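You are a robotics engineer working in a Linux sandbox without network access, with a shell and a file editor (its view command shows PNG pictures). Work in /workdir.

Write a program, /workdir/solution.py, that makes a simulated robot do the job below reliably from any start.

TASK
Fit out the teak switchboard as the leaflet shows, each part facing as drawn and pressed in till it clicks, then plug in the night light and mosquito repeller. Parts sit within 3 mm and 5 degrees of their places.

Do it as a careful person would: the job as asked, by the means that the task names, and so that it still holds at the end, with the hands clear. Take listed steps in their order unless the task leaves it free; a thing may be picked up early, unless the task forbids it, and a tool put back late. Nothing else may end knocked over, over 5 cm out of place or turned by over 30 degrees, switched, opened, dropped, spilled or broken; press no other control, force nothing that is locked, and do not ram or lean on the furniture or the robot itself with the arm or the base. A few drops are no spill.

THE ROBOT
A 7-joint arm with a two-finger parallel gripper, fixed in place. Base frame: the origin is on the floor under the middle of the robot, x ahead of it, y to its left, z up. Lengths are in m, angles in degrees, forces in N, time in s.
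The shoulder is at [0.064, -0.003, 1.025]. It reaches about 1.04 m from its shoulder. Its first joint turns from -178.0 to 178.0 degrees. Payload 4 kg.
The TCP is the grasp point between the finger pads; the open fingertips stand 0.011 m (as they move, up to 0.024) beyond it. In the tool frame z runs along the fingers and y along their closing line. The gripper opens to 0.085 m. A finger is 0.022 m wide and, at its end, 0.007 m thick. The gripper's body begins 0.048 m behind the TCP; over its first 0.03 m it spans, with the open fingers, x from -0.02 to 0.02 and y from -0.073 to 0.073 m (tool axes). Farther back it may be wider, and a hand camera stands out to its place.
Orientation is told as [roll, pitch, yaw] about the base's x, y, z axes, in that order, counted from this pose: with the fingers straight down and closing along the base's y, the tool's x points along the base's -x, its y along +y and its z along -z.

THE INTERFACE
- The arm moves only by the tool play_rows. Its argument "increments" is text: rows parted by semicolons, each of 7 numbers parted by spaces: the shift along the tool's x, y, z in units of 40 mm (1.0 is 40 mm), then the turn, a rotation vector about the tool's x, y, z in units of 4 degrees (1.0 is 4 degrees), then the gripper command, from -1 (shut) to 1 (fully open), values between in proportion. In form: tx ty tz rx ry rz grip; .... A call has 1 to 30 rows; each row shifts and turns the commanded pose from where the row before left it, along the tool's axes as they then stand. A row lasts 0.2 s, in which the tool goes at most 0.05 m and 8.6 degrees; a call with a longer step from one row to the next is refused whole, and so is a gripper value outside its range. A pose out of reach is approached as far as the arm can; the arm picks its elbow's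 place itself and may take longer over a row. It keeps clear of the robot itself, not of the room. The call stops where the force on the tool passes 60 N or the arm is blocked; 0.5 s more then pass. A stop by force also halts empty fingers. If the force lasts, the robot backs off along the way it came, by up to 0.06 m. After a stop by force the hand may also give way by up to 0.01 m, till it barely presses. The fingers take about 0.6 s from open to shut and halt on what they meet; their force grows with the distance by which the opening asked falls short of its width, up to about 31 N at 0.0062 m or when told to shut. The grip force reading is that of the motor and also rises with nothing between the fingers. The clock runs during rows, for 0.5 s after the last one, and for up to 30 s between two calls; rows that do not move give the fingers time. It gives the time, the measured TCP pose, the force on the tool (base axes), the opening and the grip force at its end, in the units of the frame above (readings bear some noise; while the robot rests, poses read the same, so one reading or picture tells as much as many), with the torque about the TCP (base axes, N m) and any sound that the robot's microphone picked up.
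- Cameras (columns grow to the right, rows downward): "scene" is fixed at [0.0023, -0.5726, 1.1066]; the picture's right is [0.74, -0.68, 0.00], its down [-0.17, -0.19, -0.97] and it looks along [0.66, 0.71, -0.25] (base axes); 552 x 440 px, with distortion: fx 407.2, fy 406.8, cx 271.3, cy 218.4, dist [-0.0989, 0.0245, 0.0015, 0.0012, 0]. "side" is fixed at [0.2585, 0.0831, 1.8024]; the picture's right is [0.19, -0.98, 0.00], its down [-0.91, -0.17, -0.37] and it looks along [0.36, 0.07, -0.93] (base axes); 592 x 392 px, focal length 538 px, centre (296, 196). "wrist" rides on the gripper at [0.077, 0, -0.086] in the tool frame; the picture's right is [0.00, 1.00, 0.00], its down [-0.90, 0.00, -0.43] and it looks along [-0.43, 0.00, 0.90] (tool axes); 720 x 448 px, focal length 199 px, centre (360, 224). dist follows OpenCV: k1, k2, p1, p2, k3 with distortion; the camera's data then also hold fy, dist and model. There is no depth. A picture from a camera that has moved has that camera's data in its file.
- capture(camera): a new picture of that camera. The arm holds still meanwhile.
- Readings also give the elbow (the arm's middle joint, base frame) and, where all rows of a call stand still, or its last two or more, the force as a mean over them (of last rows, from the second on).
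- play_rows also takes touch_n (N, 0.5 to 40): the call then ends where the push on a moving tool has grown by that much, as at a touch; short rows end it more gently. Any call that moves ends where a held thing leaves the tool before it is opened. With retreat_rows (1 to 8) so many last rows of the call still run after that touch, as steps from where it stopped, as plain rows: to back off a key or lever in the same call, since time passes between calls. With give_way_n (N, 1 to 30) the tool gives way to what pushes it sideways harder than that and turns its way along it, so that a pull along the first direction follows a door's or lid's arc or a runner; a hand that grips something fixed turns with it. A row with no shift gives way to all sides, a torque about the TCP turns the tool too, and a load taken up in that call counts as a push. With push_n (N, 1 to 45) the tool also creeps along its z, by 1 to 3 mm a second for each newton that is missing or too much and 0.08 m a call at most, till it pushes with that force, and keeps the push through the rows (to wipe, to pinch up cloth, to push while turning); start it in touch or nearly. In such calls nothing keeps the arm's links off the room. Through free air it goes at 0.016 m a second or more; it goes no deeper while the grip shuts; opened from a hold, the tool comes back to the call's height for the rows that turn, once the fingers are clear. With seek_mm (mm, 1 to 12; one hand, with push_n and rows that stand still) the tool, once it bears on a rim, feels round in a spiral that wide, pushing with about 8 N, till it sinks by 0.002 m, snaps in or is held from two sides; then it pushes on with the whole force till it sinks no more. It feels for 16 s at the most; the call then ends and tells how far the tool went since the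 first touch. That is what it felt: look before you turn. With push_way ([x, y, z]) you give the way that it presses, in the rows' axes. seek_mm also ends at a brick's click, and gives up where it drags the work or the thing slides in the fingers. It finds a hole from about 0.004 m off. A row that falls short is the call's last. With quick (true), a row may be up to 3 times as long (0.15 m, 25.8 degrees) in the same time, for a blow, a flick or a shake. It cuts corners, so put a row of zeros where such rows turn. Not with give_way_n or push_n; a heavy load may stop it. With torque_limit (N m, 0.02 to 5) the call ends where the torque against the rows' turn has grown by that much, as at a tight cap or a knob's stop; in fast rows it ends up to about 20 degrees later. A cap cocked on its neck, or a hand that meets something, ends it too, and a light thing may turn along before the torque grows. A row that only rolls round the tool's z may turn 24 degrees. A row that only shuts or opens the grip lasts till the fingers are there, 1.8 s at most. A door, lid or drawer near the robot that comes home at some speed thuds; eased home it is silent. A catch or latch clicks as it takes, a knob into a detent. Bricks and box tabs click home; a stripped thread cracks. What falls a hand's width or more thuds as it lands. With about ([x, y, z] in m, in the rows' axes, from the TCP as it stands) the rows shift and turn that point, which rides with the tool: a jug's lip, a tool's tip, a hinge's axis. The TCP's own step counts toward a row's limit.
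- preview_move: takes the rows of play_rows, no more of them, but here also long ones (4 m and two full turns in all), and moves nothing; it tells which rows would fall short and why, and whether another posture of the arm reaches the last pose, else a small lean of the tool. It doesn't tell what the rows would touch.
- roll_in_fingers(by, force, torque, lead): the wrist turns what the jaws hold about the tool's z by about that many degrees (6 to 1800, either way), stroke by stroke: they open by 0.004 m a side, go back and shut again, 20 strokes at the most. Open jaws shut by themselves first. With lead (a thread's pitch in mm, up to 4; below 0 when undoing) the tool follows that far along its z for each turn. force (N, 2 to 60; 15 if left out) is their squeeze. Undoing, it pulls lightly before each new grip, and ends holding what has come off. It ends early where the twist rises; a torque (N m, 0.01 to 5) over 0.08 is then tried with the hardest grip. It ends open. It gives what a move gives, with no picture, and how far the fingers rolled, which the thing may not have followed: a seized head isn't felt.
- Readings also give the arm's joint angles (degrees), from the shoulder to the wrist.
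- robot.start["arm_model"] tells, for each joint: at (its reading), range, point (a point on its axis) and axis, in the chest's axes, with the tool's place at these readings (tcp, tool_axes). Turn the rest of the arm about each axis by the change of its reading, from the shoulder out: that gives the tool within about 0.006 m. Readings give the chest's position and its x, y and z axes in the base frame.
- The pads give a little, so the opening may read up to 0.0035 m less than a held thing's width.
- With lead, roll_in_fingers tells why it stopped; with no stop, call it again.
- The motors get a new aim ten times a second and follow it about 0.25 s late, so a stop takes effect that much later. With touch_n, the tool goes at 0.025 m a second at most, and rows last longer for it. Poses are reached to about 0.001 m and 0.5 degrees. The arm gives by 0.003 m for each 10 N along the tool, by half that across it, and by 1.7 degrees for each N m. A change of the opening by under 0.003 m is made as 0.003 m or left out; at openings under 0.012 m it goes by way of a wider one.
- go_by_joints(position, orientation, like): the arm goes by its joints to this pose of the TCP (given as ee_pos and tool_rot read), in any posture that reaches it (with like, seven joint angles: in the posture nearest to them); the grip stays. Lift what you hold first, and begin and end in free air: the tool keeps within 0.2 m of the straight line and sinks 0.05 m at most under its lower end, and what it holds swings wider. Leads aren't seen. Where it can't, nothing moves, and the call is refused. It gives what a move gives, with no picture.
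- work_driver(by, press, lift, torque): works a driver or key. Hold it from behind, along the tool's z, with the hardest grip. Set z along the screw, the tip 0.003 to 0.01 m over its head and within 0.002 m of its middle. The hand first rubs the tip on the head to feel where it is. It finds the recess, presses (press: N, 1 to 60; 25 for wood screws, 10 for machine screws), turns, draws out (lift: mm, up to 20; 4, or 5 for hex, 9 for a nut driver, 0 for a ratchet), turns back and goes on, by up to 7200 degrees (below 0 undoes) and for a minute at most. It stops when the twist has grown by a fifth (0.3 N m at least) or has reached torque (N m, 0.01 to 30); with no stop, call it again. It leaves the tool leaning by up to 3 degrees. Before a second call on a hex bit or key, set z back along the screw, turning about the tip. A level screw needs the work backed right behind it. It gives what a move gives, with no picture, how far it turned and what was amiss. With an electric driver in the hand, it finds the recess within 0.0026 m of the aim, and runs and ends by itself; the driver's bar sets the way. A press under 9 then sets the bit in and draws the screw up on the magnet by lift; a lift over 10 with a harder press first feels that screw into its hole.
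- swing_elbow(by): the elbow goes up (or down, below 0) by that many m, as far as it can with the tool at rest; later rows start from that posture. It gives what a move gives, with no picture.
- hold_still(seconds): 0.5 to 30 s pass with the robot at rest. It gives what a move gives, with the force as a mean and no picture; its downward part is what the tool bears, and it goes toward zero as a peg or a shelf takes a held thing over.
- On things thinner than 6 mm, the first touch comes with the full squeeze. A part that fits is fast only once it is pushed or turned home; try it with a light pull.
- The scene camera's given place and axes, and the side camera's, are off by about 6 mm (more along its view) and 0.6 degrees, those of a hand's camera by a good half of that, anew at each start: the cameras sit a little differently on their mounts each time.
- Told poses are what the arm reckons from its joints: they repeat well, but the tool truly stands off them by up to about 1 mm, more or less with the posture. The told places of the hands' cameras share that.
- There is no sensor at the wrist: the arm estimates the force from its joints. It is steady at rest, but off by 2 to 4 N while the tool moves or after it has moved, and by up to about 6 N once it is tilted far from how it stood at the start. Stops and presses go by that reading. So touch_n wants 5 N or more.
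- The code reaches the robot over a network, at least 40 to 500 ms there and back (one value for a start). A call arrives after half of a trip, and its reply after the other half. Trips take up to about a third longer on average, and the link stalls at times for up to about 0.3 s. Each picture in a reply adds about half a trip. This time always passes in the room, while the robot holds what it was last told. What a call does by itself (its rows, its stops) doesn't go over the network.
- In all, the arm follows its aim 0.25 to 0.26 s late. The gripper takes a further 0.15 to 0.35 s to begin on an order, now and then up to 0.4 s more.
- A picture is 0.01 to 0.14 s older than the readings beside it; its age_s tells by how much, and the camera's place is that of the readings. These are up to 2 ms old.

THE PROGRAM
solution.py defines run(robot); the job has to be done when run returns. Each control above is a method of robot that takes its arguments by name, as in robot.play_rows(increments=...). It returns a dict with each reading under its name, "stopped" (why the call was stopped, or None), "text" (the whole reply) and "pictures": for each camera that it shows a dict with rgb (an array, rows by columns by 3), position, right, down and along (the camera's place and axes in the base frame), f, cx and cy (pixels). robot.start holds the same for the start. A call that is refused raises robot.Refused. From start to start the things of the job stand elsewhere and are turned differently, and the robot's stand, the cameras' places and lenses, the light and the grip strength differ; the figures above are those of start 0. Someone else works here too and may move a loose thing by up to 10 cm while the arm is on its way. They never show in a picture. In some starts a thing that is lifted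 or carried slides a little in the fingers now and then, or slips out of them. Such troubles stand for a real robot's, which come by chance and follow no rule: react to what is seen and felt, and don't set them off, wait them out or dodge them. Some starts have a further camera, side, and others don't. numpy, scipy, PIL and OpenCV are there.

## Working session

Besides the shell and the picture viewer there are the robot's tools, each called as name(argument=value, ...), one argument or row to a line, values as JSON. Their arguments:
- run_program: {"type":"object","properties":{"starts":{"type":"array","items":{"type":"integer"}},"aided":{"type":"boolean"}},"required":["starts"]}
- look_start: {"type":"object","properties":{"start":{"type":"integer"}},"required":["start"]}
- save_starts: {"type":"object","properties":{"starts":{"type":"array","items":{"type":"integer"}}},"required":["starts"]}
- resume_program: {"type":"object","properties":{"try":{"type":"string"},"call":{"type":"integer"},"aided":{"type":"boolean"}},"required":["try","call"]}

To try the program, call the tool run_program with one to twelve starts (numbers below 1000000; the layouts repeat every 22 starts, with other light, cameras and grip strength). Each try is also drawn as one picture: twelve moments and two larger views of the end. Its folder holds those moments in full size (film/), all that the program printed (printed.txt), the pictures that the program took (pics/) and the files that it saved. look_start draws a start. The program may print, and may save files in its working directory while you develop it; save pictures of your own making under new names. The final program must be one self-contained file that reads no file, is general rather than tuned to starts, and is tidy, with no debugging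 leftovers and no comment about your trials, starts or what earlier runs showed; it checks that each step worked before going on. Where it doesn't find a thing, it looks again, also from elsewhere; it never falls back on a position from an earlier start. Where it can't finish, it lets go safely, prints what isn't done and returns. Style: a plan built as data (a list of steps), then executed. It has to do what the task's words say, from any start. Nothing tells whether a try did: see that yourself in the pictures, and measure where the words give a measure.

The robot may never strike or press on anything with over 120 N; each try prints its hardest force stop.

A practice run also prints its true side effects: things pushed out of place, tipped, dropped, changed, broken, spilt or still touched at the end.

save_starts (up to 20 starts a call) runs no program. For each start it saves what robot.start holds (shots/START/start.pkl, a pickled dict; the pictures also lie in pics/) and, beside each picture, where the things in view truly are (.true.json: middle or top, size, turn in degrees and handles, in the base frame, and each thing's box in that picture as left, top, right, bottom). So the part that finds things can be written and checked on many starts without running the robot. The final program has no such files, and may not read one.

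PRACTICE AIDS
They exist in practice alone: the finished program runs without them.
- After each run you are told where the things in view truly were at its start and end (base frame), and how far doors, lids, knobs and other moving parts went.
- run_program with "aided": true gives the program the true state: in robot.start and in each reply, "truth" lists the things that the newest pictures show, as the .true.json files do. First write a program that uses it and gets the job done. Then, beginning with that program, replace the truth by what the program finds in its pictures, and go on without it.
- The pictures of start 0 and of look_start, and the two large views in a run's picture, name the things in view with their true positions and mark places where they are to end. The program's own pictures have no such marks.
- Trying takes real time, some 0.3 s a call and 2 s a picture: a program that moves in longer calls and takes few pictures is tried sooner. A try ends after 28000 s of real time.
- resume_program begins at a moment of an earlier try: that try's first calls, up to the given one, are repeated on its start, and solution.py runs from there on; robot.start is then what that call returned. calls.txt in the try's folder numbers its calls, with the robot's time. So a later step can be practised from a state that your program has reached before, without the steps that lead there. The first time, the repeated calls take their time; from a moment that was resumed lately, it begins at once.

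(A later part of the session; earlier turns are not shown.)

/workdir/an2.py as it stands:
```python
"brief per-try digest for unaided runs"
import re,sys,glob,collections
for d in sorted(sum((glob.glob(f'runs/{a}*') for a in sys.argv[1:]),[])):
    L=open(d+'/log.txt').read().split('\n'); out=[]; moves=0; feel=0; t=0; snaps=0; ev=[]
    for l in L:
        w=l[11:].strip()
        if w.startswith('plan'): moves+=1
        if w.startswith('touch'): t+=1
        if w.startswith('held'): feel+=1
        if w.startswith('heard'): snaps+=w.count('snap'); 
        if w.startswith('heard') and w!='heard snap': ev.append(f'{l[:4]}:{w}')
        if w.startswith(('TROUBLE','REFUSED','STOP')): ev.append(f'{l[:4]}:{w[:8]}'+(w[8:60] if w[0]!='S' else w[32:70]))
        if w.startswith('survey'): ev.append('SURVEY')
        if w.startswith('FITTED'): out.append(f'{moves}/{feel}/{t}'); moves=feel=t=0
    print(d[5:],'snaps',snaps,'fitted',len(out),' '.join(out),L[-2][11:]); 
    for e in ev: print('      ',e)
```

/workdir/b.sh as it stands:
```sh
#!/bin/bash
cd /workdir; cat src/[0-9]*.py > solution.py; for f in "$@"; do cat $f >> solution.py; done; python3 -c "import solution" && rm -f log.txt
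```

```bash
cd /workdir; sed -n 1,45p runs/032_start216/log.txt | cut -c1-200; cat runs/032_start216/printed.txt; python3 an2.py 032
```

```text
  12   336     lead 12.5 share 0.7
  12   336 inspect rocker [-284.  -68.  -32.] moved [0.2 0.9]  True
  12   336 plan 60.1 w 45 c 0.9 y [-0.  1.  0.] 32 > 60 stage [ 380. -120.  -24.] ptilt 0
  20   374     lead 67.1 share 0.84
  20   374 inspect fan regulator [-344.  -59.  -20.] moved [0.5 1.3]  True
  20   374 plan 8.5 w 45 c 0.0 y [ 0. -1.  0.] 1 > 0 stage [-380. -140.  -24.] ptilt 0
  29   414 picked 45.1 refit [ 0.   0.  -0.1  0.1  0.   0. ] short [0.2 0.  0.2]
  31   419     held d [-1.1  0.1  1.6] [ 0.3 -0.5  0.1] true d [] sh 0.91 
  34   427 let go [-381.2 -138.5  -24.7   -0.3    0.2   89.9] False
  34   427 TROUBLE(made room) rocker True
  44   455     lead 10.2 share 0.83
  44   455 inspect rocker [-284.  -68.  -32.] moved [0.2 1.7]  True
  44   455 plan 21.3 w 38 c 0.8 y [ 0. -1.  0.] 1 > 4 stage [ 380. -120.  -33.] ptilt 86
  50   477 picked 38.1 refit [ 0.1 -0.   0.   0.1 -0.2 -0.3] short [ 0.   0.  -0.1]
  55   488     held d [-2.3 -0.   3.5] [ 0.6 -5.3  0.3] true d [] sh 0.66 
  58   500 let go [ 379.8 -121.3  -35.1   65.8  -66.3   71. ] False
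  66   520     lead 34.6 share 0.76
  66   520 inspect rocker [ 380. -117.  -33.] moved [3.7 3.6]  True
  66   520 plan 9.9 w 45 c 0.9 y [ 0. -1.  0.] 59 > 30 final [ 0.  0. 10.] ptilt 0
  74   544 picked 45.1 refit [ 0.1 -0.1 -0.1 -0.2 -0.1 -0.2] short [0.4 0.  0.1]
  78   553     held d [-0.1  0.2 -0. ] [ 0.3 -0.7  0.4] true d [] sh 0.92 
  78   553     board True [-0.2 -0.2  0.1]
  82   564     held d [-0.1  0.1 -0. ] [ 0.3 -0.6  0. ] true d [] sh 0.89 
  82   564     board True [-0.  -0.3  0. ]
  84   567     held d [-0.1  0.2 -0. ] [ 0.6 -0.6  0.3] true d [] sh 0.94 
  84   567     board True [ 0.  -0.3  0. ]
  84   567       off [0. 0. 9.] 0.0
  85   571       off [-0.4  0.2  7.3] 0.4
  87   575 let go [-76.4   0.2   7.3   0.    0.1  -0.4] False
  93   588   heard snap
  94   590 touch 0.2
  95   590     board True [ 0.4 -0.4  0. ]
  95   590 FITTED rocker  real 240 cpu 58 pics 21
 103   608     lead 26.2 share 0.8
 103   608 inspect rocker [254. -49. -32.] moved [1.1 3.8]  True
 103   608 plan 17.9 w 45 c 0.3 y [-0.  1.  0.] 9 > 6 stage [280. -60. -33.] ptilt 86
 109   636 picked 45.1 refit [-0.2  0.   0.1 -0.1  0.6 -0.2] short [ 0.2  0.  -0.3]
 111   641     held d [-0.1  0.2 -0. ] [1.1 0.2 0.5] true d [] sh 0.93 
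 114   650 let go [281.  -58.8 -32.3  87.2 -50.4  93.5] False
 123   669     lead 35.6 share 0.81
 123   669 inspect rocker [281. -60. -32.] moved [1.  4.2]  True
 123   669 plan 10.1 w 45 c 0.9 y [ 0. -1.  0.] 60 > 30 final [-0.  0. 10.] ptilt 0
 131   689 picked 44.9 refit [-0.  -0.  -0.1  0.   0.2 -0.3] short [0.4 0.  0. ]
 135   699     held d [-0.8  0.1  1.3] [ 0.2 -2.5  0.1] true d [] sh 0.89 
 135   699     board True [-0.  -0.5 -0. ]
032_start216 snaps 14 fitted 14 4/5/1 2/4/1 2/12/1 2/3/0 2/4/1 2/5/0 1/3/0 2/3/0 1/2/0 1/4/0 1/4/0 1/8/1 1/3/0 1/11/0 END
         34:TROUBLE(made room) rocker True
```

```bash
cd /workdir && cp -r src bak/src_1300
```

```text
(no output)
```

```bash
cd /workdir && cat src/00_head.py src/15_models.py
```

```text
"""Fit out the teak switchboard as the leaflet shows, then plug in the night light and the mosquito repeller.

The hand camera finds the board and the loose parts by fitting shape models to its pictures. Each part is
fetched (and laid down and taken anew until it can be held the right way), lined up over its place by sight,
let in, pressed home and checked. The order of the work is the list PLAN at the end of the file.
Models are given in millimetres, all else in metres; poses are 4 x 4 matrices in the robot's base frame.
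"""
import itertools
from collections import Counter, namedtuple
from contextlib import suppress
from copy import copy
from functools import cache, cached_property

import cv2
import numpy as np
from scipy.ndimage import gaussian_filter
from scipy.optimize import linear_sum_assignment
from scipy.spatial import ConvexHull
from scipy.spatial.transform import Rotation

MM = 0.001
X, Y, Z = np.eye(3)


class Trouble(Exception):
    """Something did not go as meant; the text says what."""


# ---------------------------------------------------------------- poses

def pose(position=(0, 0, 0), rotation=None):
    T = np.eye(4)
    T[:3, 3] = position
    if rotation is not None:
        T[:3, :3] = rotation
    return T


def turn(axis, degrees):
    return Rotation.from_rotvec(np.asarray(axis, float) * np.radians(degrees)).as_matrix()


def inverse(T):
    return pose(-T[:3, :3].T @ T[:3, 3], T[:3, :3].T)


def apply(T, points):
    return np.asarray(points) @ T[:3, :3].T + T[:3, 3]


def shifted(T, by):
    return pose(by) @ T


def from_twist(twist):
    return pose(twist[:3], Rotation.from_rotvec(twist[3:]).as_matrix())


def to_twist(T):
    return np.r_[T[:3, 3], Rotation.from_matrix(T[:3, :3]).as_rotvec()]


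def heading_of(direction):
    return np.degrees(np.arctan2(direction[1], direction[0]))


def level(T, height):
    return pose([*T[:2, 3], height], turn(Z, heading_of(T[:3, 0])))


def apart(A, B):
    """Distance (m) and angle (degrees) between two poses."""
    twist = to_twist(inverse(A) @ B)
    return np.linalg.norm(twist[:3]), np.degrees(np.linalg.norm(twist[3:]))


def between(A, B, share):
    return A @ from_twist(to_twist(inverse(A) @ B) * share)


def unit(v):
    return v / np.linalg.norm(v, axis=-1, keepdims=True)


def ramp(value, start, end):
    """0 at the start and before it, 1 at the end and beyond."""
    return np.clip((value - start) / (end - start), 0, 1)


def sphere_points(n):
    k = np.arange(n) + 0.5
    z, a = 1 - 2 * k / n, np.pi * (1 + 5 ** 0.5) * k
    return np.c_[np.sqrt(1 - z * z) * np.cos(a), np.sqrt(1 - z * z) * np.sin(a), z]


class Model:
    """A rigid thing made of solids; the first solid is the one whose colour gives it away."""

    def __init__(self, solids, symmetry=1, lookalikes=1):
        self.solids = solids
        self.points = np.vstack([s.points for s in solids])
        self.low, self.high = self.points.min(0), self.points.max(0)
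        self.middle = (self.low + self.high) / 2
        self.radius = np.linalg.norm(self.points - self.middle, axis=1).max()
        self.colours = sorted({COLOURS.index(s.colour) for s in solids})
        self.details = [COLOURS.index(s.colour) for s in solids if s.mark or s.colour == "brass"]
        self.same = [pose(rotation=turn(Z, 360 * i / symmetry)) for i in range(symmetry)]
        self.alike = [pose(rotation=turn(Z, 360 * i / lookalikes)) for i in range(lookalikes)]

    @cached_property
    def silhouettes(self):
        """For each of DIRECTIONS: evenly spread surface points seen from there, their colours, the area of each."""
        count, rng = 160, np.random.default_rng(0)
        across = np.linspace(-self.radius, self.radius, 44)
        points, colours, areas = [], [], []
        for direction in DIRECTIONS:
            u = unit(np.cross(direction, [0.3, 0.5, 0.8]))
            eye = self.middle + 0.2 * direction
            rays = (across[:, None, None] * u + across[None, :, None] * np.cross(direction, u)).reshape(-1, 3)
            rays = rays - 0.2 * direction
            index, nearness = cast(self.solids, eye, rays)
            seen = np.flatnonzero(index >= 0)
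            chosen = rng.permutation(seen[np.linspace(0, len(seen) - 1, count).astype(int)])
            points.append(eye + rays[chosen] / nearness[chosen, None])
            colours.append([self.colours.index(COLOURS.index(self.solids[i].colour)) for i in index[chosen]])
            areas.append(len(seen) * (across[1] - across[0]) ** 2)
        return np.array(points, np.float32), np.array(colours), np.array(areas)


DIRECTIONS = sphere_points(300)


def module(colour, width, *details, **turns):
    """A module: its origin is under the middle of its face plate, y is toward the back of the case."""
    body = block("dark", width - 3, 38, -20, 0, rounding=1)
    return Model([block(colour, width, 45, 0, 16, rounding=0.6), body, *details], **turns)


def rocker():
    paddle = [[x, y, z] for x in (-7.6, 7.6) for y in (-17.4, 17.4) for z in (15, 18.3 + 0.09 * y)]
    lamp = [[x, y, z + 0.09 * y] for x in (-4.9, 4.9) for y in (8.7, 14) for z in (18.3, 18.4)]
    return module("white", 23, Solid("white", paddle), Solid("red", lamp, mark=True), lookalikes=2)


def regulator():
    angles = np.radians(np.arange(10, 171, 40))
    steps = [dot("blue", 1.8 + i, 16, -18 * np.cos(a), 18 * np.sin(a)) for i, a in enumerate(angles)]
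    return module("silver", 47, lathe("steel", [(16, 6), (25, 6), (27, 3)], rounding=2), *steps, lookalikes=4)


def cover_frame():
    """Only its top looks cream; its walls lie in shade and look like the mat."""
    bars = [(312, 6.2, 0, 26.4), (312, 6.2, 0, -26.4), (15.8, 59, 148.2, 0), (15.8, 59, -148.2, 0)]
    return Model([*(patch("cream", w, d, 12, x, y) for w, d, x, y in bars),
                  *(block("mat", w, d, 0, 11.9, x, y) for w, d, x, y in bars)], symmetry=2)


FRAME, CAP = "cover frame", "regulator cap"
MODELS = {
    "rocker": rocker(),
    "fuse module": module("brown", 23, dot("hole", 7, 16, 0, 13), dot("hole", 7, 16, 0, -13), symmetry=2),
    "indicator": module("red", 23, block("salmon", 13.5, 28, 16, 18), symmetry=2),
    "fan regulator": regulator(),
    "two-pin socket": module("yellow", 23, dot("hole", 5.8, 16, 0, 9.5), dot("hole", 5.8, 16, 0, -9.5), symmetry=2),
    "three-pin socket": module("white", 47, dot("hole", 7.8, 16, 0, 12.5), dot("hole", 5.8, 16, 9.5, -8.5),
                               dot("hole", 5.8, 16, -9.5, -8.5), lookalikes=4),
    FRAME: cover_frame(),
    CAP: Model([lathe("black", [(0, 26), (18, 26)], sides=24, rounding=8)], symmetry=12),
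    "fuse carrier": Model([block("white", 14, 36, 3, 24.2, rounding=3), block("white", 21, 41.8, 0, 8, rounding=1.7),
                           pin(5.8, 0, 13), pin(5.8, 0, -13)], symmetry=2),
    "night light": Model([ball("green", 33, 35.5), block("white", 24, 40, 0, 20, rounding=3),
                          lathe("green", [(20, 21), (27, 25)], sides=16), pin(4.6, 0, 9.5), pin(4.6, 0, -9.5)], symmetry=2),
    "mosquito repeller": Model([block("orange", 39.6, 41.7, 0.2, 28, rounding=5.2),
                                lathe("white", [(28, 26), (36, 26)], sides=16, rounding=4), dot("dark", 16, 36),
                                pin(7, 0, 12.5), pin(4.5, 9.5, -8.5), pin(4.5, -9.5, -8.5)], lookalikes=4),
}

# The board's origin is the middle of the case's top; x runs from the labelled end along the slots, y to the back.
SLOT_X = (-128, -102, -76, -50, -12, 26, 52, 78, 116)
MAT_Z, TABLE_Z = -44, -56
CASE = Model([block("teak", 336, 88, MAT_Z, 0, rounding=1), patch("grey", 305, 61.4, 0),
              *(patch("slot", 44.8 if i in (4, 8) else 20.8, 38.8, 0.1, x) for i, x in enumerate(SLOT_X))])
STANDS = Model([*(block("pine", 56, 56, MAT_Z, MAT_Z + 16, x, 42) for x in (-260, 245, 335)),
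                *(block("teak", 10, 66, MAT_Z, MAT_Z + 8, x, -130) for x in (-98, 98))])
BENCH = Model([block("mat", 880, 340, TABLE_Z, MAT_Z, 0, -20), block("table", 1500, 600, TABLE_Z - 30, TABLE_Z, -70, 50),
               *STANDS.solids])
BASKET = Model([block("other", 260, 400, TABLE_Z, 38, -615, 53, rounding=10)])
LEAFLET = Model([block("other", 490, 30, 0, 325, 0, 15)])
LEAFLET_POSE = pose(np.array([0, 160, TABLE_Z]) * MM, turn(X, -33.5))


def fingertip(opening):
    """How far the fingertips stand beyond the TCP: they swing forward as they shut."""
    return np.sqrt(0.05715 ** 2 - (opening / 2 - 0.005) ** 2) - 0.0327


def hand_boxes(opening):
    """The hand as boxes (x0, x1, y0, y1, z0, z1) in the tool's axes; the first four are the fingers' pads and backs."""
    h, t = opening / 2 / MM, fingertip(opening) / MM
    half = [(-11, 11, h, h + 7.5, t - 38, t), (-8, 8, h, h + 13.5, t - 38, t - 4),
            (-14, 14, h, h + 17, t - 52, t - 37), (-20, 20, 0, h + 31, -70, t - 48)]
    mirrored = [box for x0, x1, y0, y1, z0, z1 in half for box in ((x0, x1, y0, y1, z0, z1), (x0, x1, -y1, -y0, z0, z1))]
    return mirrored + [(-20, 20, -73, 73, -105, -60), (-36, 36, -38, 38, -145, -78), (-55, -36, -24, 24, -120, -82),
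                       (62, 99, -18, 18, -114, -79), (36, 82, -46, 46, -165, -138), (-44, 44, -44, 44, -330, -145)]


def hand_solids(opening, margin):
    """What of the hand shows in its camera's pictures, grown by a margin (mm)."""
    h, t = opening / 2 / MM, fingertip(opening) / MM
    boxes = [*hand_boxes(opening)[:6], (-20, 20, -73, 73, -105, -53), (-36, 36, -38, 38, -145, -78)]
    shapes = [list(itertools.product(box[:2], box[2:4], box[4:])) for box in boxes]
    link = [(h - 3, t - 47), (h + 33, t - 47), (min(h - 3, 9), -58), (h + 33, -70)]
    shapes += [[(x, side * y, z) for x in (-20, 20) for y, z in link] for side in (1, -1)]
    corners = margin * np.array(list(itertools.product((-1, 1), repeat=3)))
    return [Solid("hand", (np.array(shape)[:, None] + corners).reshape(-1, 3)) for shape in shapes]


class Thing:
    """A model at a pose."""

    def __init__(self, name, model, at):
        self.name, self.model, self.pose = name, model, at

    @property
    def middle(self):
        return apply(self.pose, self.model.middle)

    def at(self, new_pose):
        return Thing(self.name, self.model, new_pose)


def floor_under(point, bench):
    """The height that nothing near a point can lie below: the mat's or, from near its edge on, the table's."""
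    mat = BENCH.solids[0]
    well_on = np.all((abs(apply(inverse(bench), point) - mat.middle) < mat.half - 0.03)[:2])
    return bench[2, 3] + (MAT_Z if well_on else TABLE_Z) * MM


def fixtures(bench):
    """What stands fast, given the pose of the mat."""
    return [Thing("bench", BENCH, bench), Thing("basket", BASKET, bench), Thing("leaflet", LEAFLET, bench @ LEAFLET_POSE)]
```

```bash
cd /workdir && cat leaf.py | head -30; ls v | tr '\n' ' ' | cut -c1-1500
```

```text
import pickle,numpy as np,cv2,sys
S={n:p for n,p,r in pickle.load(open('runs/005_start2/shots.pkl','rb'))}
b=np.array([0.7335,0.123,0.735]); a=np.radians(33.5); up=np.array([np.sin(a),0,np.cos(a)]); rt=np.array([0.015,-1,0])
def warp(p,u0,u1,h0,h1,res=0.00022):
    U,H=np.meshgrid(np.arange(u0,u1,res),np.arange(h1,h0,-res))
    P=b+U[...,None]*rt+H[...,None]*up-p['position']
    z=P@p['along']
    return cv2.remap(p['rgb'],(P@p['right']/z*p['f']+p['cx']).astype('f'),(P@p['down']/z*p['f']+p['cy']).astype('f'),cv2.INTER_CUBIC)
rows=[]
for j,(h0,h1) in enumerate([(0.19,0.29),(0.10,0.2),(0.005,0.105)]):
    r=[]
    for i,u in enumerate([-0.135,0,0.135]):
        r.append(warp(S[f'p{j}{i if j%2==0 else 2-i}'],u-0.07,u+0.07,h0,h1)[:450,:630])
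    rows.append(np.hstack(r))
cv2.imwrite('v/a.png',np.vstack(rows)[...,::-1])
a.png b.png o.txt o2.txt scene.png scenes0.png scenes1.png scenes2.png scenes3.png side.png sides0.png sides1.png sides2.png sides3.png wrist.png 
```

```bash
cd /workdir && cat src/50_look.py src/30_arm.py
```

```text
# ---------------------------------------------------------------- going about and looking

# Places for the camera over the mat (x, y, z in mm), each with the hand's heading and lean.
CALIBRATION = ((0, 0, 150, 90, 22), (20, 0, 150, 0, 0), (60, 0, 100, 0, -25), (-20, 0, 150, 180, 0), (-60, 0, 100, 180, -25))
SURVEY = (*((x, 70, 195, 90, 25) for x in (360, 120, -120, -360)), *((x, 0, 180, 90, 12) for x in (-360, -180, 180, 360)),
          (520, -100, 180, 90, 12), *((x, -160, 180, 90, 12) for x in (360, 180, 0, -180, -360)))
ON_THE_MAT = spread((4, 4, 0.15), (0.05, 0.05, 2))


def facing_away(at):
    """A level pose, turned round if need be so that its y points away from the robot."""
    return at @ pose(rotation=turn(Z, 180 * (at[:3, 1] @ at[:3, 3] < 0)))


class Lookout:
    """What is known of the table, and the ways to go about over it and to learn more."""

    def __init__(self, robot, wanted):
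        self.arm, self.wanted = Arm(robot), list(wanted)
        self.camera = Camera(robot.start["pictures"]["wrist"], self.arm.tool)
        self.board, self.bench, self.loose, self.held = None, None, [], None
        self.oriented = self.stale = False

    def firm(self):
        return [self.board, *fixtures(self.bench)] if self.board else []

    def things(self, but=None):
        return [thing for thing in self.firm() + self.loose if thing is not but]

    def room(self):
        """Boxes round the hand and what it holds; the pose of a held thing is kept in the tool's axes."""
        room = hand_room(self.arm.opening, self.arm.opening)
        if self.held:
            points = apply(self.held.pose, self.held.model.points)
            room = np.vstack([room, [[(points.min(0) + points.max(0)) / 2, np.ptp(points, axis=0) / 2]]])
        return room

    def travel(self, goal):
        """Go up no more than needed, across as the joints like it, and down to the goal."""
        arm, kinematics, obstacles, room = self.arm, self.arm.kinematics, Obstacles(self.things()), self.room()
        for height in min(arm.tool[2, 3], goal[2, 3]) + np.arange(0, 0.35, 0.015):
            start, end = kinematics.raised(arm.tool, height), kinematics.raised(goal, height)
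            first, last = kinematics.polish(arm.joints, start), kinematics.solve(end, arm.joints)
            if first is not None and last is not None:
                count = 2 + int(max(abs(last - first) * [22, 20, 12, 14, 10, 12, 7.5]))
                path = np.array([kinematics.forward(joints)[0] for joints in np.linspace(first, last, count)])
                flips = first[5] * last[5] < 0
                if obstacles.gaps(path, room, far=0.06).min() > (0.05 if flips else 0.012):
                    break
        else:
            raise Trouble("there is no free way for the hand")
        if apart(arm.tool, start)[0] > 2 * MM:
            arm.must(arm.glide(start, rest=0))
        arm.must(arm.swing(end, last) if flips else arm.glide(*path[1:-1], end, step=0.04))
        if apart(arm.tool, end)[1] > 3:
            arm.must(arm.glide(kinematics.raised(arm.tool, height + 0.05)))
            arm.must(arm.swing(kinematics.raised(goal, height + 0.05), last))
        if flips or apart(arm.tool, goal)[0] > 2 * MM:
            arm.must(arm.glide(goal, step=0.02))
        arm.expect_at(goal, 0.015, 6)

    def snap(self):
        picture = self.arm.robot.capture(camera="wrist")["pictures"]["wrist"]
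        return View(self.camera, picture, self.arm.tool, self.arm.opening)

    def snap_from(self, x, y, z, heading, lean):
        """A picture from a place over the mat (mm), in a list; the list is empty if the arm does not get there."""
        for more in (0, 10, 20):
            tool = pose(rotation=aim(heading, lean + more))
            tool = self.bench @ shifted(tool, np.array([x, y, z]) * MM - apply(tool, self.camera.place[:3, 3]))
            clear = Obstacles(self.things()).gaps(tool[None], self.room())[0] > 8 * MM
            if clear and np.isfinite(self.arm.kinematics.strain(tool[None])[0]):
                with suppress(Trouble):
                    self.travel(tool)
                    return [self.snap()]
        return []

    def snap_of(self, point, heading, rise):
        """A close picture of a point from about this heading and rise (degrees), with little turning of the wrist."""
        tools, costs = [], []
        for R in (aim(h, lean) for h in range(0, 360, 30) for lean in range(-30, 50, 15)):
            turning = apart(pose(rotation=R), pose(rotation=self.arm.tool[:3, :3]))[1]
            for aside, higher in itertools.product(range(-150, 181, 30), (0, 12, 24, 36)):
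                way = turn(Z, heading + aside) @ turn(Y, -rise - higher) @ X
                x, y, z = -way @ R
                if -0.06 * z < -x < 0.45 * z and abs(y) < 0.55 * z:
                    for distance in (0.115, 0.13, 0.15, 0.18, 0.22):
                        tools.append(pose(point + distance * way - R @ self.camera.place[:3, 3], R))
                        costs.append(distance / 0.025 + turning / 70 + abs(aside) / 30 + higher / 10)
        tools = np.array(tools)
        clear = Obstacles(self.things()).gaps(tools, self.room(), far=0.025) > 0.02
        costs = np.where(clear, costs + self.arm.kinematics.strain(tools), np.inf)
        if costs.min() == np.inf:
            raise Trouble("there is no room to take a close look")
        self.travel(tools[costs.argmin()])
        return self.snap()

    def find_case(self):
        """Look down on the room from several places until the case shows."""
        self.board = None
        for heading, reach in itertools.product((10, 45, -25, 80, -60), (0.56, 0.46)):
            self.travel(pose(turn(Z, heading) @ [reach, 0, 1.06], aim(heading, 25)))
            views = [self.snap()]
            rough = [at @ pose(rotation=turn(Z, way)) for at in sweep(CASE, views, np.arange(0.66, 0.92, 0.02), 6 * MM)
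                     for way in (0, 180)]
            case = find_long(Thing("board", CASE, np.eye(4)), views, [], rough, spread(30, (0.3, 0.3, 10)))
            if case:
                self.bench = facing_away(level(case.pose, case.pose[2, 3]))
                self.board = case.at(self.bench)
                return
        raise Trouble("the switchboard is nowhere to be seen")

    def get_bearings(self):
        """Find the case, learn the camera's error from it and from a touch on its rim, and find all the parts."""
        self.find_case()
        views = sum((self.snap_from(*place) for place in CALIBRATION), [])
        self.camera.balance(views, self.firm())
        guesses = [self.bench @ pose(np.array([along, 0, up]) * MM, turn(Z, way))
                   for along, up, way in itertools.product((0, -26, 26), (0, 12, -12), (0, 180))]
        self.learn(views, max((calibrate(self.board.at(at), views) for at in guesses), key=lambda found: found[2]))
        height = self.touch(self.bench @ pose([0, -32 * MM, 0]), 0, 0.03, 6)
        if abs(height) > 0.024:
            raise Trouble("the case is not where it was seen")
        height += self.bench[2, 3]
        views += self.tour()
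        self.camera.doubt = 1.2
        self.learn(views, calibrate(self.board, views, height))
        bench = Thing("bench", BENCH, self.bench)
        self.bench = level(fit(bench, views, [self.board], ON_THE_MAT).pose, height)
        self.take_stock(views)
        self.oriented = True

    def learn(self, views, calibration):
        case, error, share = calibration
        if share < 0.7:
            raise Trouble("the pictures of the case disagree")
        self.board, self.bench, self.camera.error = case, facing_away(case.pose), error
        for view in views:
            view.correct(self.camera)

    def touch(self, spot, opening, above, force):
        """Bring the fingertips down on a level spot until they push with a force; returns their height over it."""
        tools = np.array([spot @ pose(Z * fingertip(opening), aim(heading)) for heading in (0, 180)])
        tool = min(tools, key=lambda T: apart(T, self.arm.tool)[1])
        self.travel(shifted(tool, Z * (above + 4 * MM)))
        self.arm.open_to(opening)
        self.arm.settle(shifted(tool, Z * (above - 4 * MM)))
        self.arm.glide(shifted(tool, -Z * (above + force / 1200)), step=3 * MM, rest=0, touch_n=force)
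        height = self.arm.tool[2, 3] - tool[2, 3]
        self.arm.glide(shifted(self.arm.tool, Z * 0.025), rest=0)
        return height

    def tour(self, shift=0):
        self.arm.open_to(0.085)
        return sum((self.snap_from(x + shift, y + shift / 2, *rest) for x, y, *rest in SURVEY), [])

    def take_stock(self, views):
        """Strike out the loose parts that are gone from their places, and search the views for those missing."""
        for thing in list(self.loose):
            if thing.name == FRAME or not still_there(thing, views, self.things(thing)):
                self.loose.remove(thing)
        if FRAME in self.wanted:
            self.loose += self.find_frame(views)
        missing = Counter(name for name in self.wanted if name != FRAME) - Counter(t.name for t in self.loose)
        self.loose += find_parts(missing.elements(), views, self.things(), self.bench)
        self.stale = False

    def find_frame(self, views):
        frame, tops = Thing(FRAME, MODELS[FRAME], np.eye(4)), self.bench[2, 3] + np.array([MAT_Z + 20, MAT_Z + 12, 20]) * MM
        found = find_long(frame, views, self.things(), sweep(frame.model, views, tops, 3 * MM), spread((10, 10, 4), (0.5, 3, 4)))
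        return [found] if found else []

    def follow_board(self, views):
        """Keep up with the board, which is loose on the mat; tell whether it shows about where it was."""
        others = self.things(self.board)
        board = fit(self.board, views, others, ON_THE_MAT, reaches=(5, 3, 2, 2))
        found = outline_share(board, views, others, 100) > 0.5
        if found:
            self.board = board.at(level(board.pose, self.bench[2, 3]))
        return found

    def known(self, name):
        return [thing for thing in self.loose if thing.name == name]

    def survey(self, name, shift, afresh):
        """Look over the whole table again, and closer at spots of its colour while the named part is missing.
        If afresh, nothing that was thought to lie beside the board is trusted."""
        views = self.tour(shift)
        heading = heading_of(self.board.pose[:3, 0])
        rough = [self.board.pose, *sweep(self.board.model, views, [self.bench[2, 3]], 4 * MM, (heading - 45, heading + 45))]
        board = find_long(self.board, views, fixtures(self.bench), rough, spread((15, 15, 0.15), (0.05, 0.05, 6)))
        self.board = board or self.board
        if not self.follow_board(views):
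            raise Trouble("the switchboard is out of sight")
        if afresh:
            back = inverse(self.board.pose)
            self.loose = [thing for thing in self.loose if np.all(abs(apply(back, thing.middle))[:2] < CASE.high[:2])]
        self.take_stock(views)
        if not self.known(name):
            colour = MODELS[name].solids[0].colour
            for point in spots({colour: 3}, views, self.things(), self.bench)[colour]:
                x, y, _ = apply(inverse(self.bench), point) / MM
                views += sum((self.snap_from(x, y, 150, heading, 15) for heading in (30, 90, 150)), [])
            self.take_stock(views)

    def miss(self, thing):
        """Strike out a thing that is not at its place; it may be anywhere now."""
        self.loose.remove(thing)
        self.stale = True
        return Trouble(f"the {thing.name} is not where it was")

    def renew(self, thing, seen):
        """Note a better sighting of a thing, which from now on comes first among its like."""
        self.loose.remove(thing)
        self.loose.insert(0, seen)

    def inspect(self, part):
        """Look at a loose part from three sides. Returns it as it lies, the views, and whether its facing is sure."""
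        self.arm.open_to(0.085)
        others = self.things(part)
        if part.name == FRAME:
            views = [self.snap_of(apply(part.pose, [x, 0, 0]), heading_of(part.middle) + 180, 75) for x in (-0.135, 0.135)]
            found, lead = find_long(part, views, others, [part.pose], spread(6, (0.5, 3, 4))), np.inf
        else:
            heading = heading_of(part.pose[:3, 2 if abs(part.pose[2, 2]) < 0.8 else 1])
            views = [self.snap_of(part.middle, heading + by, rise) for by, rise in ((0, 42), (90, 60), (180, 42))]
            found, lead = identify(part, views, others)
        if not found:
            raise self.miss(part)
        self.renew(part, found)
        self.check_neighbours(found.middle, views)
        return found, views, lead > 1e-5

    def check_neighbours(self, point, views):
        """Make sure of the things near a point: one that has gone may be in the way."""
        for thing in self.loose:
            near = thing.name != FRAME and np.linalg.norm(thing.middle - point) < 0.15
            if near and not still_there(thing, views, self.things(thing)):
                raise self.miss(thing)
# ---------------------------------------------------------------- arm

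TOOL_ZERO = np.diag([-1.0, 1.0, -1.0])


def read_pose(reading):
    rotation = Rotation.from_euler("xyz", reading["tool_rot"], degrees=True).as_matrix()
    return pose(reading["ee_pos"], rotation @ TOOL_ZERO)


def aim(heading, lean=0.0):
    """Tool axes: fingers down, the camera on the side of the heading, the fingers leaning that way (degrees)."""
    return turn(Z, heading) @ turn(Y, -lean) @ np.diag([1.0, -1.0, -1.0])


class Kinematics:
    """The arm's joints, from the model that the robot gives at the start."""

    def __init__(self, start):
        model = start["arm_model"]
        self.zero, self.limits = np.radians(model["at"]), np.radians(model["range"])
        self.points = np.array(model["point"]) + start["chest position"]
        self.axes = unit(np.array(model["axis"]))
        self.cross = np.array([np.cross(np.eye(3), axis) for axis in self.axes])
        self.tool = read_pose(start)
        self.shoulder = self.points[1]
        self.upper = np.linalg.norm(self.points[3] - self.points[1])
        self.fore = np.linalg.norm(self.points[5] - self.points[3])
        self.hand = np.linalg.norm(self.tool[:3, 3] - self.points[5])

    def forward(self, joints):
        T, points, axes = np.eye(4), [], []
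        for point, axis, K, angle in zip(self.points, self.axes, self.cross, joints - self.zero):
            points.append(apply(T, point))
            axes.append(T[:3, :3] @ axis)
            R = np.eye(3) + np.sin(angle) * K + (1 - np.cos(angle)) * K @ K
            T = T @ pose(point - R @ point, R)
        return T @ self.tool, np.array(points), np.array(axes)

    def postures(self, goals):
        """For many tool poses, nearly the joints that reach them with the elbow up."""
        wrist = goals[:, :3, 3] - self.hand * goals[:, :3, 2] - self.shoulder
        span = np.linalg.norm(wrist, axis=1)
        bend = np.arccos(np.clip((span ** 2 - self.upper ** 2 - self.fore ** 2) / (2 * self.upper * self.fore), -1, 1))
        swing = np.arctan2(wrist[:, 1], wrist[:, 0])
        lift = np.arccos(wrist[:, 2] / span) - np.arcsin(self.fore * np.sin(bend) / span)
        R = Rotation.from_euler("ZY", np.c_[swing, lift + bend]).inv().as_matrix() @ goals[:, :3, :3]
        return np.c_[swing, lift, 0 * lift, bend, -np.arctan2(R[:, 1, 2], R[:, 0, 2]),
                     np.arccos(R[:, 2, 2].clip(-1, 1)), np.arctan2(R[:, 2, 1], R[:, 2, 0])]

    def strain(self, goals):
        """A cost for poses near the joints' ends or with a straight wrist; infinite for those out of reach."""
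        bend, roll, pitch, spin = np.degrees(abs(self.postures(goals)[:, 3:])).T
        twist = np.minimum(np.maximum(roll, spin), 180 - np.minimum(roll, spin))
        cost = 2 * (ramp(bend, 35, 15) + ramp(bend, 125, 138) + ramp(pitch, 100, 110)) + 5 * ramp(pitch, 30, 8)
        return np.where((bend > 15) & (bend < 138) & (pitch < 110) & (twist < 168), cost + 4 * ramp(twist, 155, 168), np.inf)

    def raised(self, goal, height):
        """The pose lifted to a height, and drawn in if the arm does not reach that far up there."""
        up, inward = shifted(goal, Z * max(0, height - goal[2, 3])), unit((self.shoulder - goal[:3, 3]) * [1, 1, 0])
        tries = np.array([shifted(up, inward * by) for by in np.arange(0, 0.1, 0.01)])
        return tries[np.isfinite(self.strain(tries)).argmax()]

    def solve(self, goal, near):
        """The joints for a pose that are nearest to the given ones and well within their ranges, or None."""
        straight, found = self.postures(goal[None])[0], []
        for joints in (straight, straight * [1, 1, 1, 1, 1, -1, 1] + [0, 0, 0, 0, np.pi, 0, np.pi]):
            joints = self.polish(joints, goal)
            if joints is not None:
                spare = np.degrees(np.ptp(self.limits, axis=1) / 2 - abs(joints - self.limits.mean(1)))
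                if spare.min() > 3:
                    way = abs(joints - near) @ [1, 1, 1, 1, 1, 1, 0.3] + abs(joints[4])
                    found.append((way + 20 * ramp(spare[[4, 6]].min(), 15, 3), joints))
        return min(found, key=lambda pair: pair[0])[1] if found else None

    def polish(self, joints, goal):
        for _ in range(12):
            reached, points, axes = self.forward(joints)
            twist = Rotation.from_matrix(goal[:3, :3] @ reached[:3, :3].T).as_rotvec()
            error = np.r_[goal[:3, 3] - reached[:3, 3], 0.3 * twist]
            if np.linalg.norm(error) < 3e-4:
                return wrap(joints)
            J = np.vstack([np.cross(axes, reached[:3, 3] - points).T, 0.3 * axes.T]) * [1, 1, 0.3, 1, 1, 1, 1]
            joints = joints + J.T @ np.linalg.solve(J @ J.T + 1e-5 * np.eye(6), error) * [1, 1, 0.3, 1, 1, 1, 1]
        return None


def wrap(angle):
    return (angle + np.pi) % (2 * np.pi) - np.pi


class Arm:
    """The robot's controls in terms of tool poses. It notes the click of a latch, and a latch that pops open."""

    def __init__(self, robot):
        self.robot, self.kinematics, self.grip, self.clicked = robot, Kinematics(robot.start), 1.0, False
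        self.take(robot.start)

    def take(self, reading):
        self.reading, self.tool = reading, read_pose(reading)
        self.joints, self.opening = np.radians(reading["joint angles"]), reading["opening"]
        heard = str(reading.get("heard"))
        self.clicked = (self.clicked or "snap" in heard or "click" in heard) and "pop" not in heard
        return reading

    def rows(self, start, goal, step):
        distance, angle = apart(start, goal)
        count = int(max(1, np.ceil(distance / step), np.ceil(angle / min(8.0, 1 + 500 * step))))
        poses = [between(start, goal, i / count) for i in range(count + 1)]
        return [to_twist(inverse(a) @ b) for a, b in zip(poses, poses[1:])]

    def play(self, rows, **options):
        """Play rows of shift and turn; tell whether they were stopped."""
        scale = np.repeat([1 / 0.04, np.degrees(1) / 4], 3)
        lines = [" ".join(f"{v:.5f}" for v in (*(row * scale), self.grip)) for row in rows]
        for first in range(0, len(lines), 30):
            try:
                reading = self.robot.play_rows(increments="; ".join(lines[first:first + 30]), **options)
            except self.robot.Refused as refusal:
                raise Trouble(f"a move was refused: {refusal}") from refusal
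            if self.take(reading)["stopped"]:
                return True
        return False

    def glide(self, *goals, step=0.03, rest=1, **options):
        """Go along straight lines; tell whether something stopped the tool."""
        poses = [self.tool, *goals]
        rows = [row for a, b in zip(poses, poses[1:]) for row in self.rows(a, b, step)]
        return self.play(rows + [np.zeros(6)] * rest, **options)

    def settle(self, goal, lift=6 * MM):
        """Come to a pose exactly. The joints stick on tiny moves, so each try comes down from above."""
        for _ in range(3):
            self.glide(shifted(goal, Z * lift), goal, step=2 * MM, rest=2)
            off = goal[:3, 3] - self.tool[:3, 3]
            if np.linalg.norm(off[:2]) < 0.35 * MM and abs(off[2]) < MM and apart(goal, self.tool)[1] < 0.5:
                return
        self.expect_at(goal, 3 * MM, 2.5)

    def swing(self, goal, joints, halvings=5):
        """Go by the joints; a way that bulges too much for the robot to take at once is gone in halves."""
        angles = Rotation.from_matrix(goal[:3, :3] @ TOOL_ZERO).as_euler("xyz", degrees=True)
        try:
            return self.take(self.robot.go_by_joints(position=goal[:3, 3].tolist(), orientation=angles.tolist(),
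                                                     like=np.degrees(joints).tolist()))["stopped"]
        except self.robot.Refused as refusal:
            if not halvings:
                raise Trouble(f"a move was refused: {refusal}") from refusal
        middle = (self.joints + joints) / 2
        return self.swing(self.kinematics.forward(middle)[0], middle, halvings - 1) or self.swing(goal, joints, halvings - 1)

    def expect_at(self, goal, distance, angle):
        if np.any(np.greater(apart(self.tool, goal), (distance, angle))):
            raise Trouble("the arm does not get where it is sent")

    def must(self, stopped):
        if stopped:
            raise Trouble(f"the arm was stopped: {self.reading['stopped']}")

    def open_to(self, opening):
        grip = float(np.clip(opening / 0.0425 - 1, -1, 1))
        if grip != self.grip:
            self.grip = grip
            self.play([np.zeros(6)])
```

```bash
cd /workdir && export OMP_NUM_THREADS=1 && python3 leaf.py && ./b.sh && python3 - <<'E'
import ast,re
s=open('solution.py').read()
print(len(s.splitlines()), max(len(l) for l in s.splitlines()))
t=ast.parse(s)
names=[n.name for n in ast.walk(t) if isinstance(n,(ast.FunctionDef,ast.ClassDef))]
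for n in t.body:
    if isinstance(n,ast.Assign):
        for tg in n.targets:
            names+= [x.id for x in ast.walk(tg) if isinstance(x,ast.Name)]
    if isinstance(n,(ast.Import,ast.ImportFrom)):
        names+=[(a.asname or a.name) for a in n.names]
for n in set(names):
    if len(re.findall(r'\b'+re.escape(n)+r'\b',s))<2: print('unused',n)
E
grep -n "#" solution.py | cut -c1-170
```

```text
1815 130
unused run
29:# ---------------------------------------------------------------- poses
96:# ---------------------------------------------------------------- shapes
158:# The shades that each material runs through between shadow and gloss, under a light that shows the wooden mat as MAT_COLOUR.
291:# The board's origin is the middle of the case's top; x runs from the labelled end along the slots, y to the back.
357:# ---------------------------------------------------------------- pictures
490:# ---------------------------------------------------------------- fitting outlines
614:# ---------------------------------------------------------------- finding things
864:# These show too little in the hand to be fitted freely; they are carried upright, so they can only slide down.
895:# ---------------------------------------------------------------- arm
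1061:# ---------------------------------------------------------------- room to move
1101:# ---------------------------------------------------------------- ways to hold and to turn a part
1160:# A way to lay a part down: its pose when it is let go, the pose that it then takes, and a cost for the doubt in that.
1297:# ---------------------------------------------------------------- going about and looking
1299:# Places for the camera over the mat (x, y, z in mm), each with the hand's heading and lean.
1538:# ---------------------------------------------------------------- the work
1540:# A seat's level over the case's top; then, as heights over the seat: where the part meets the mouth, below which it
1541:# has surely found its way in, and up to which it may be let go before it is pressed home. All in mm.
1546:# Where to try for the seat's mouth, in mm along the pads (the less certain way) and along their closing line.
1788:# ---------------------------------------------------------------- the plan
```

View /workdir/v/a.png

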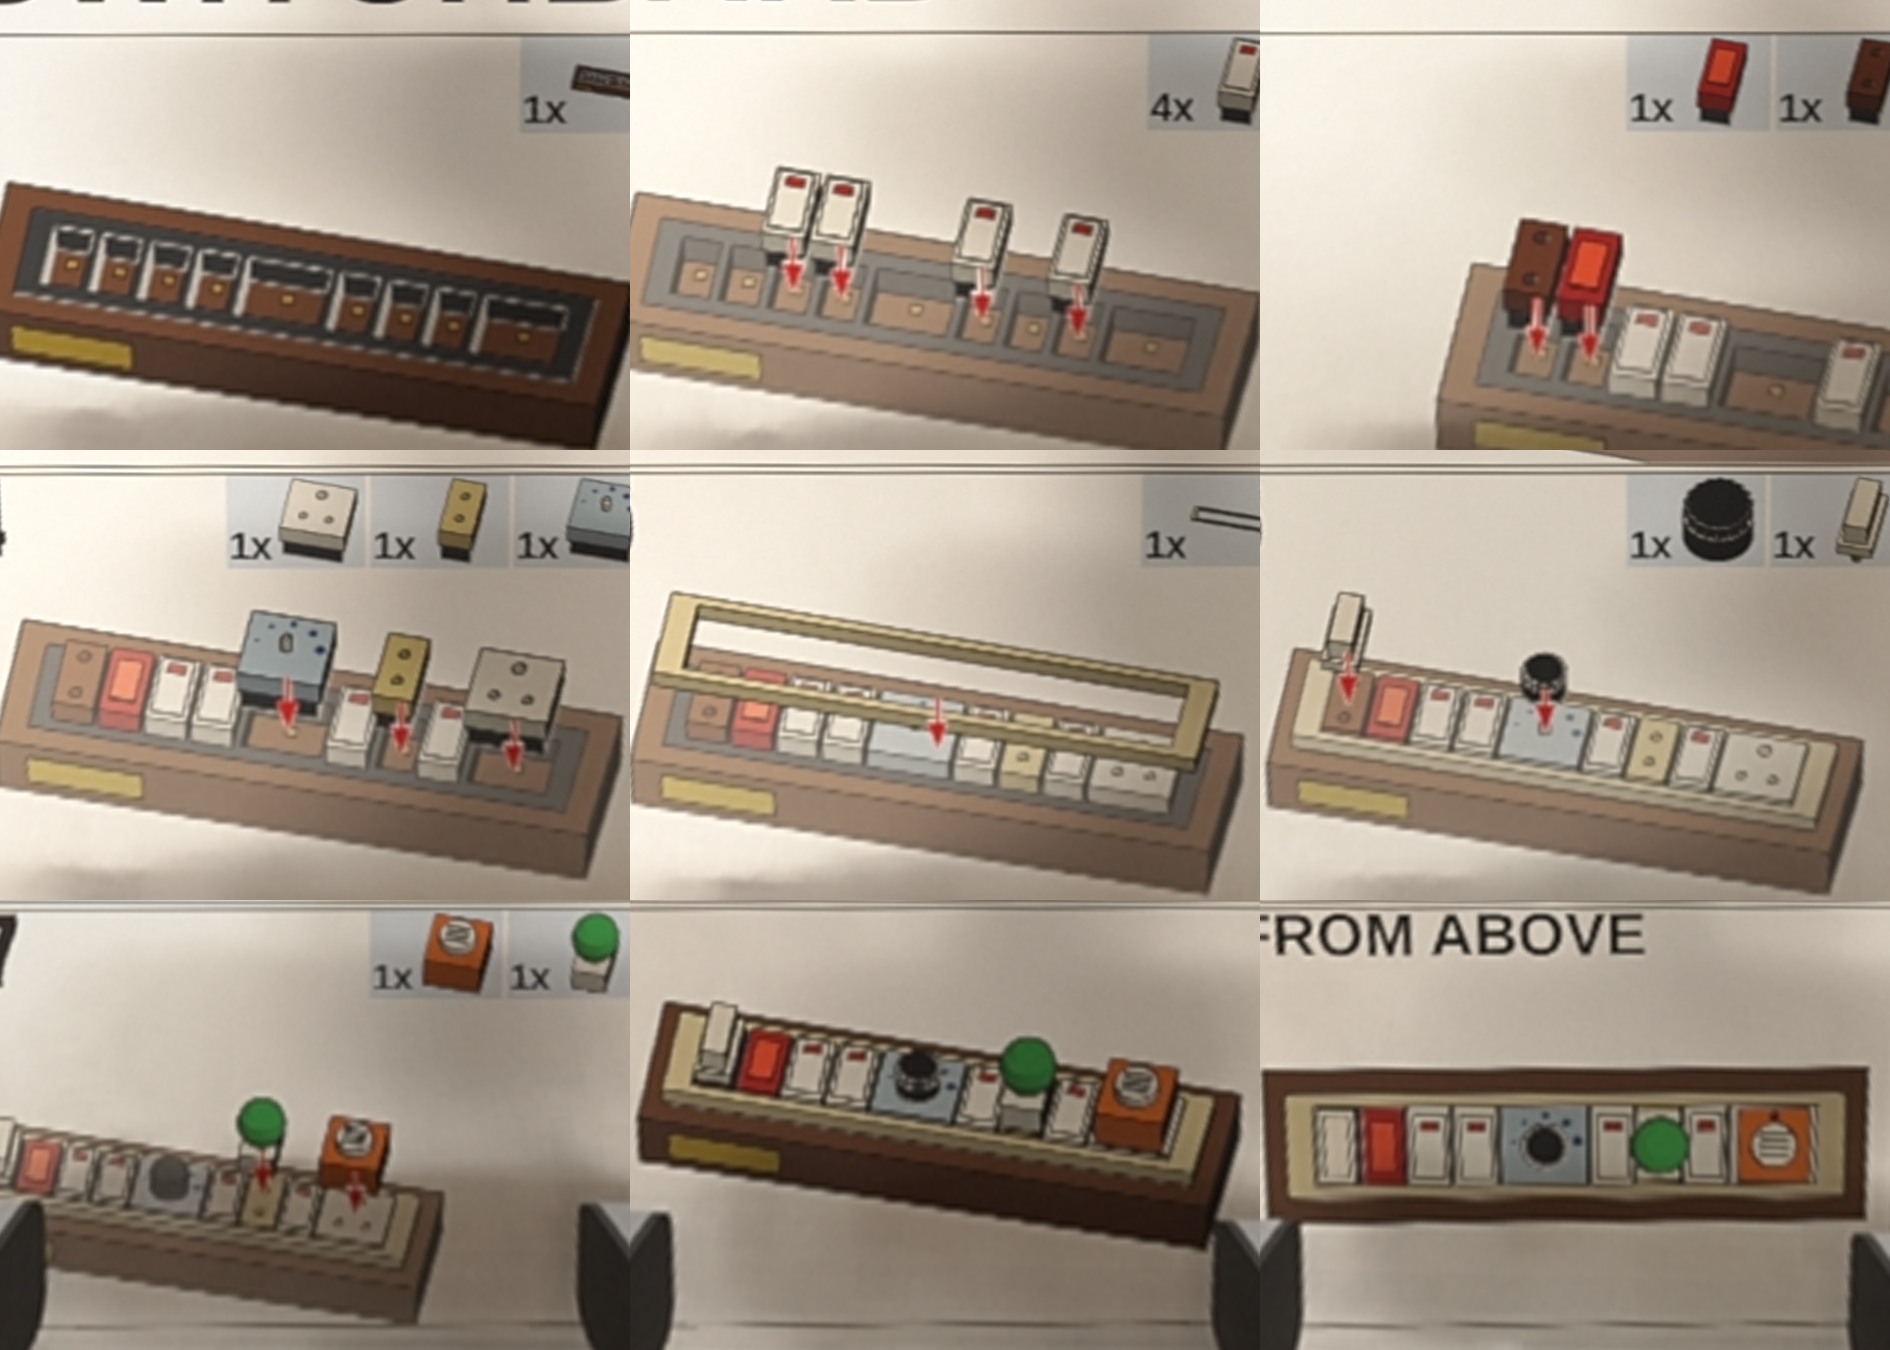

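```bash
cd /workdir && ./b.sh dev_log.py
```

```text
(no output)
```

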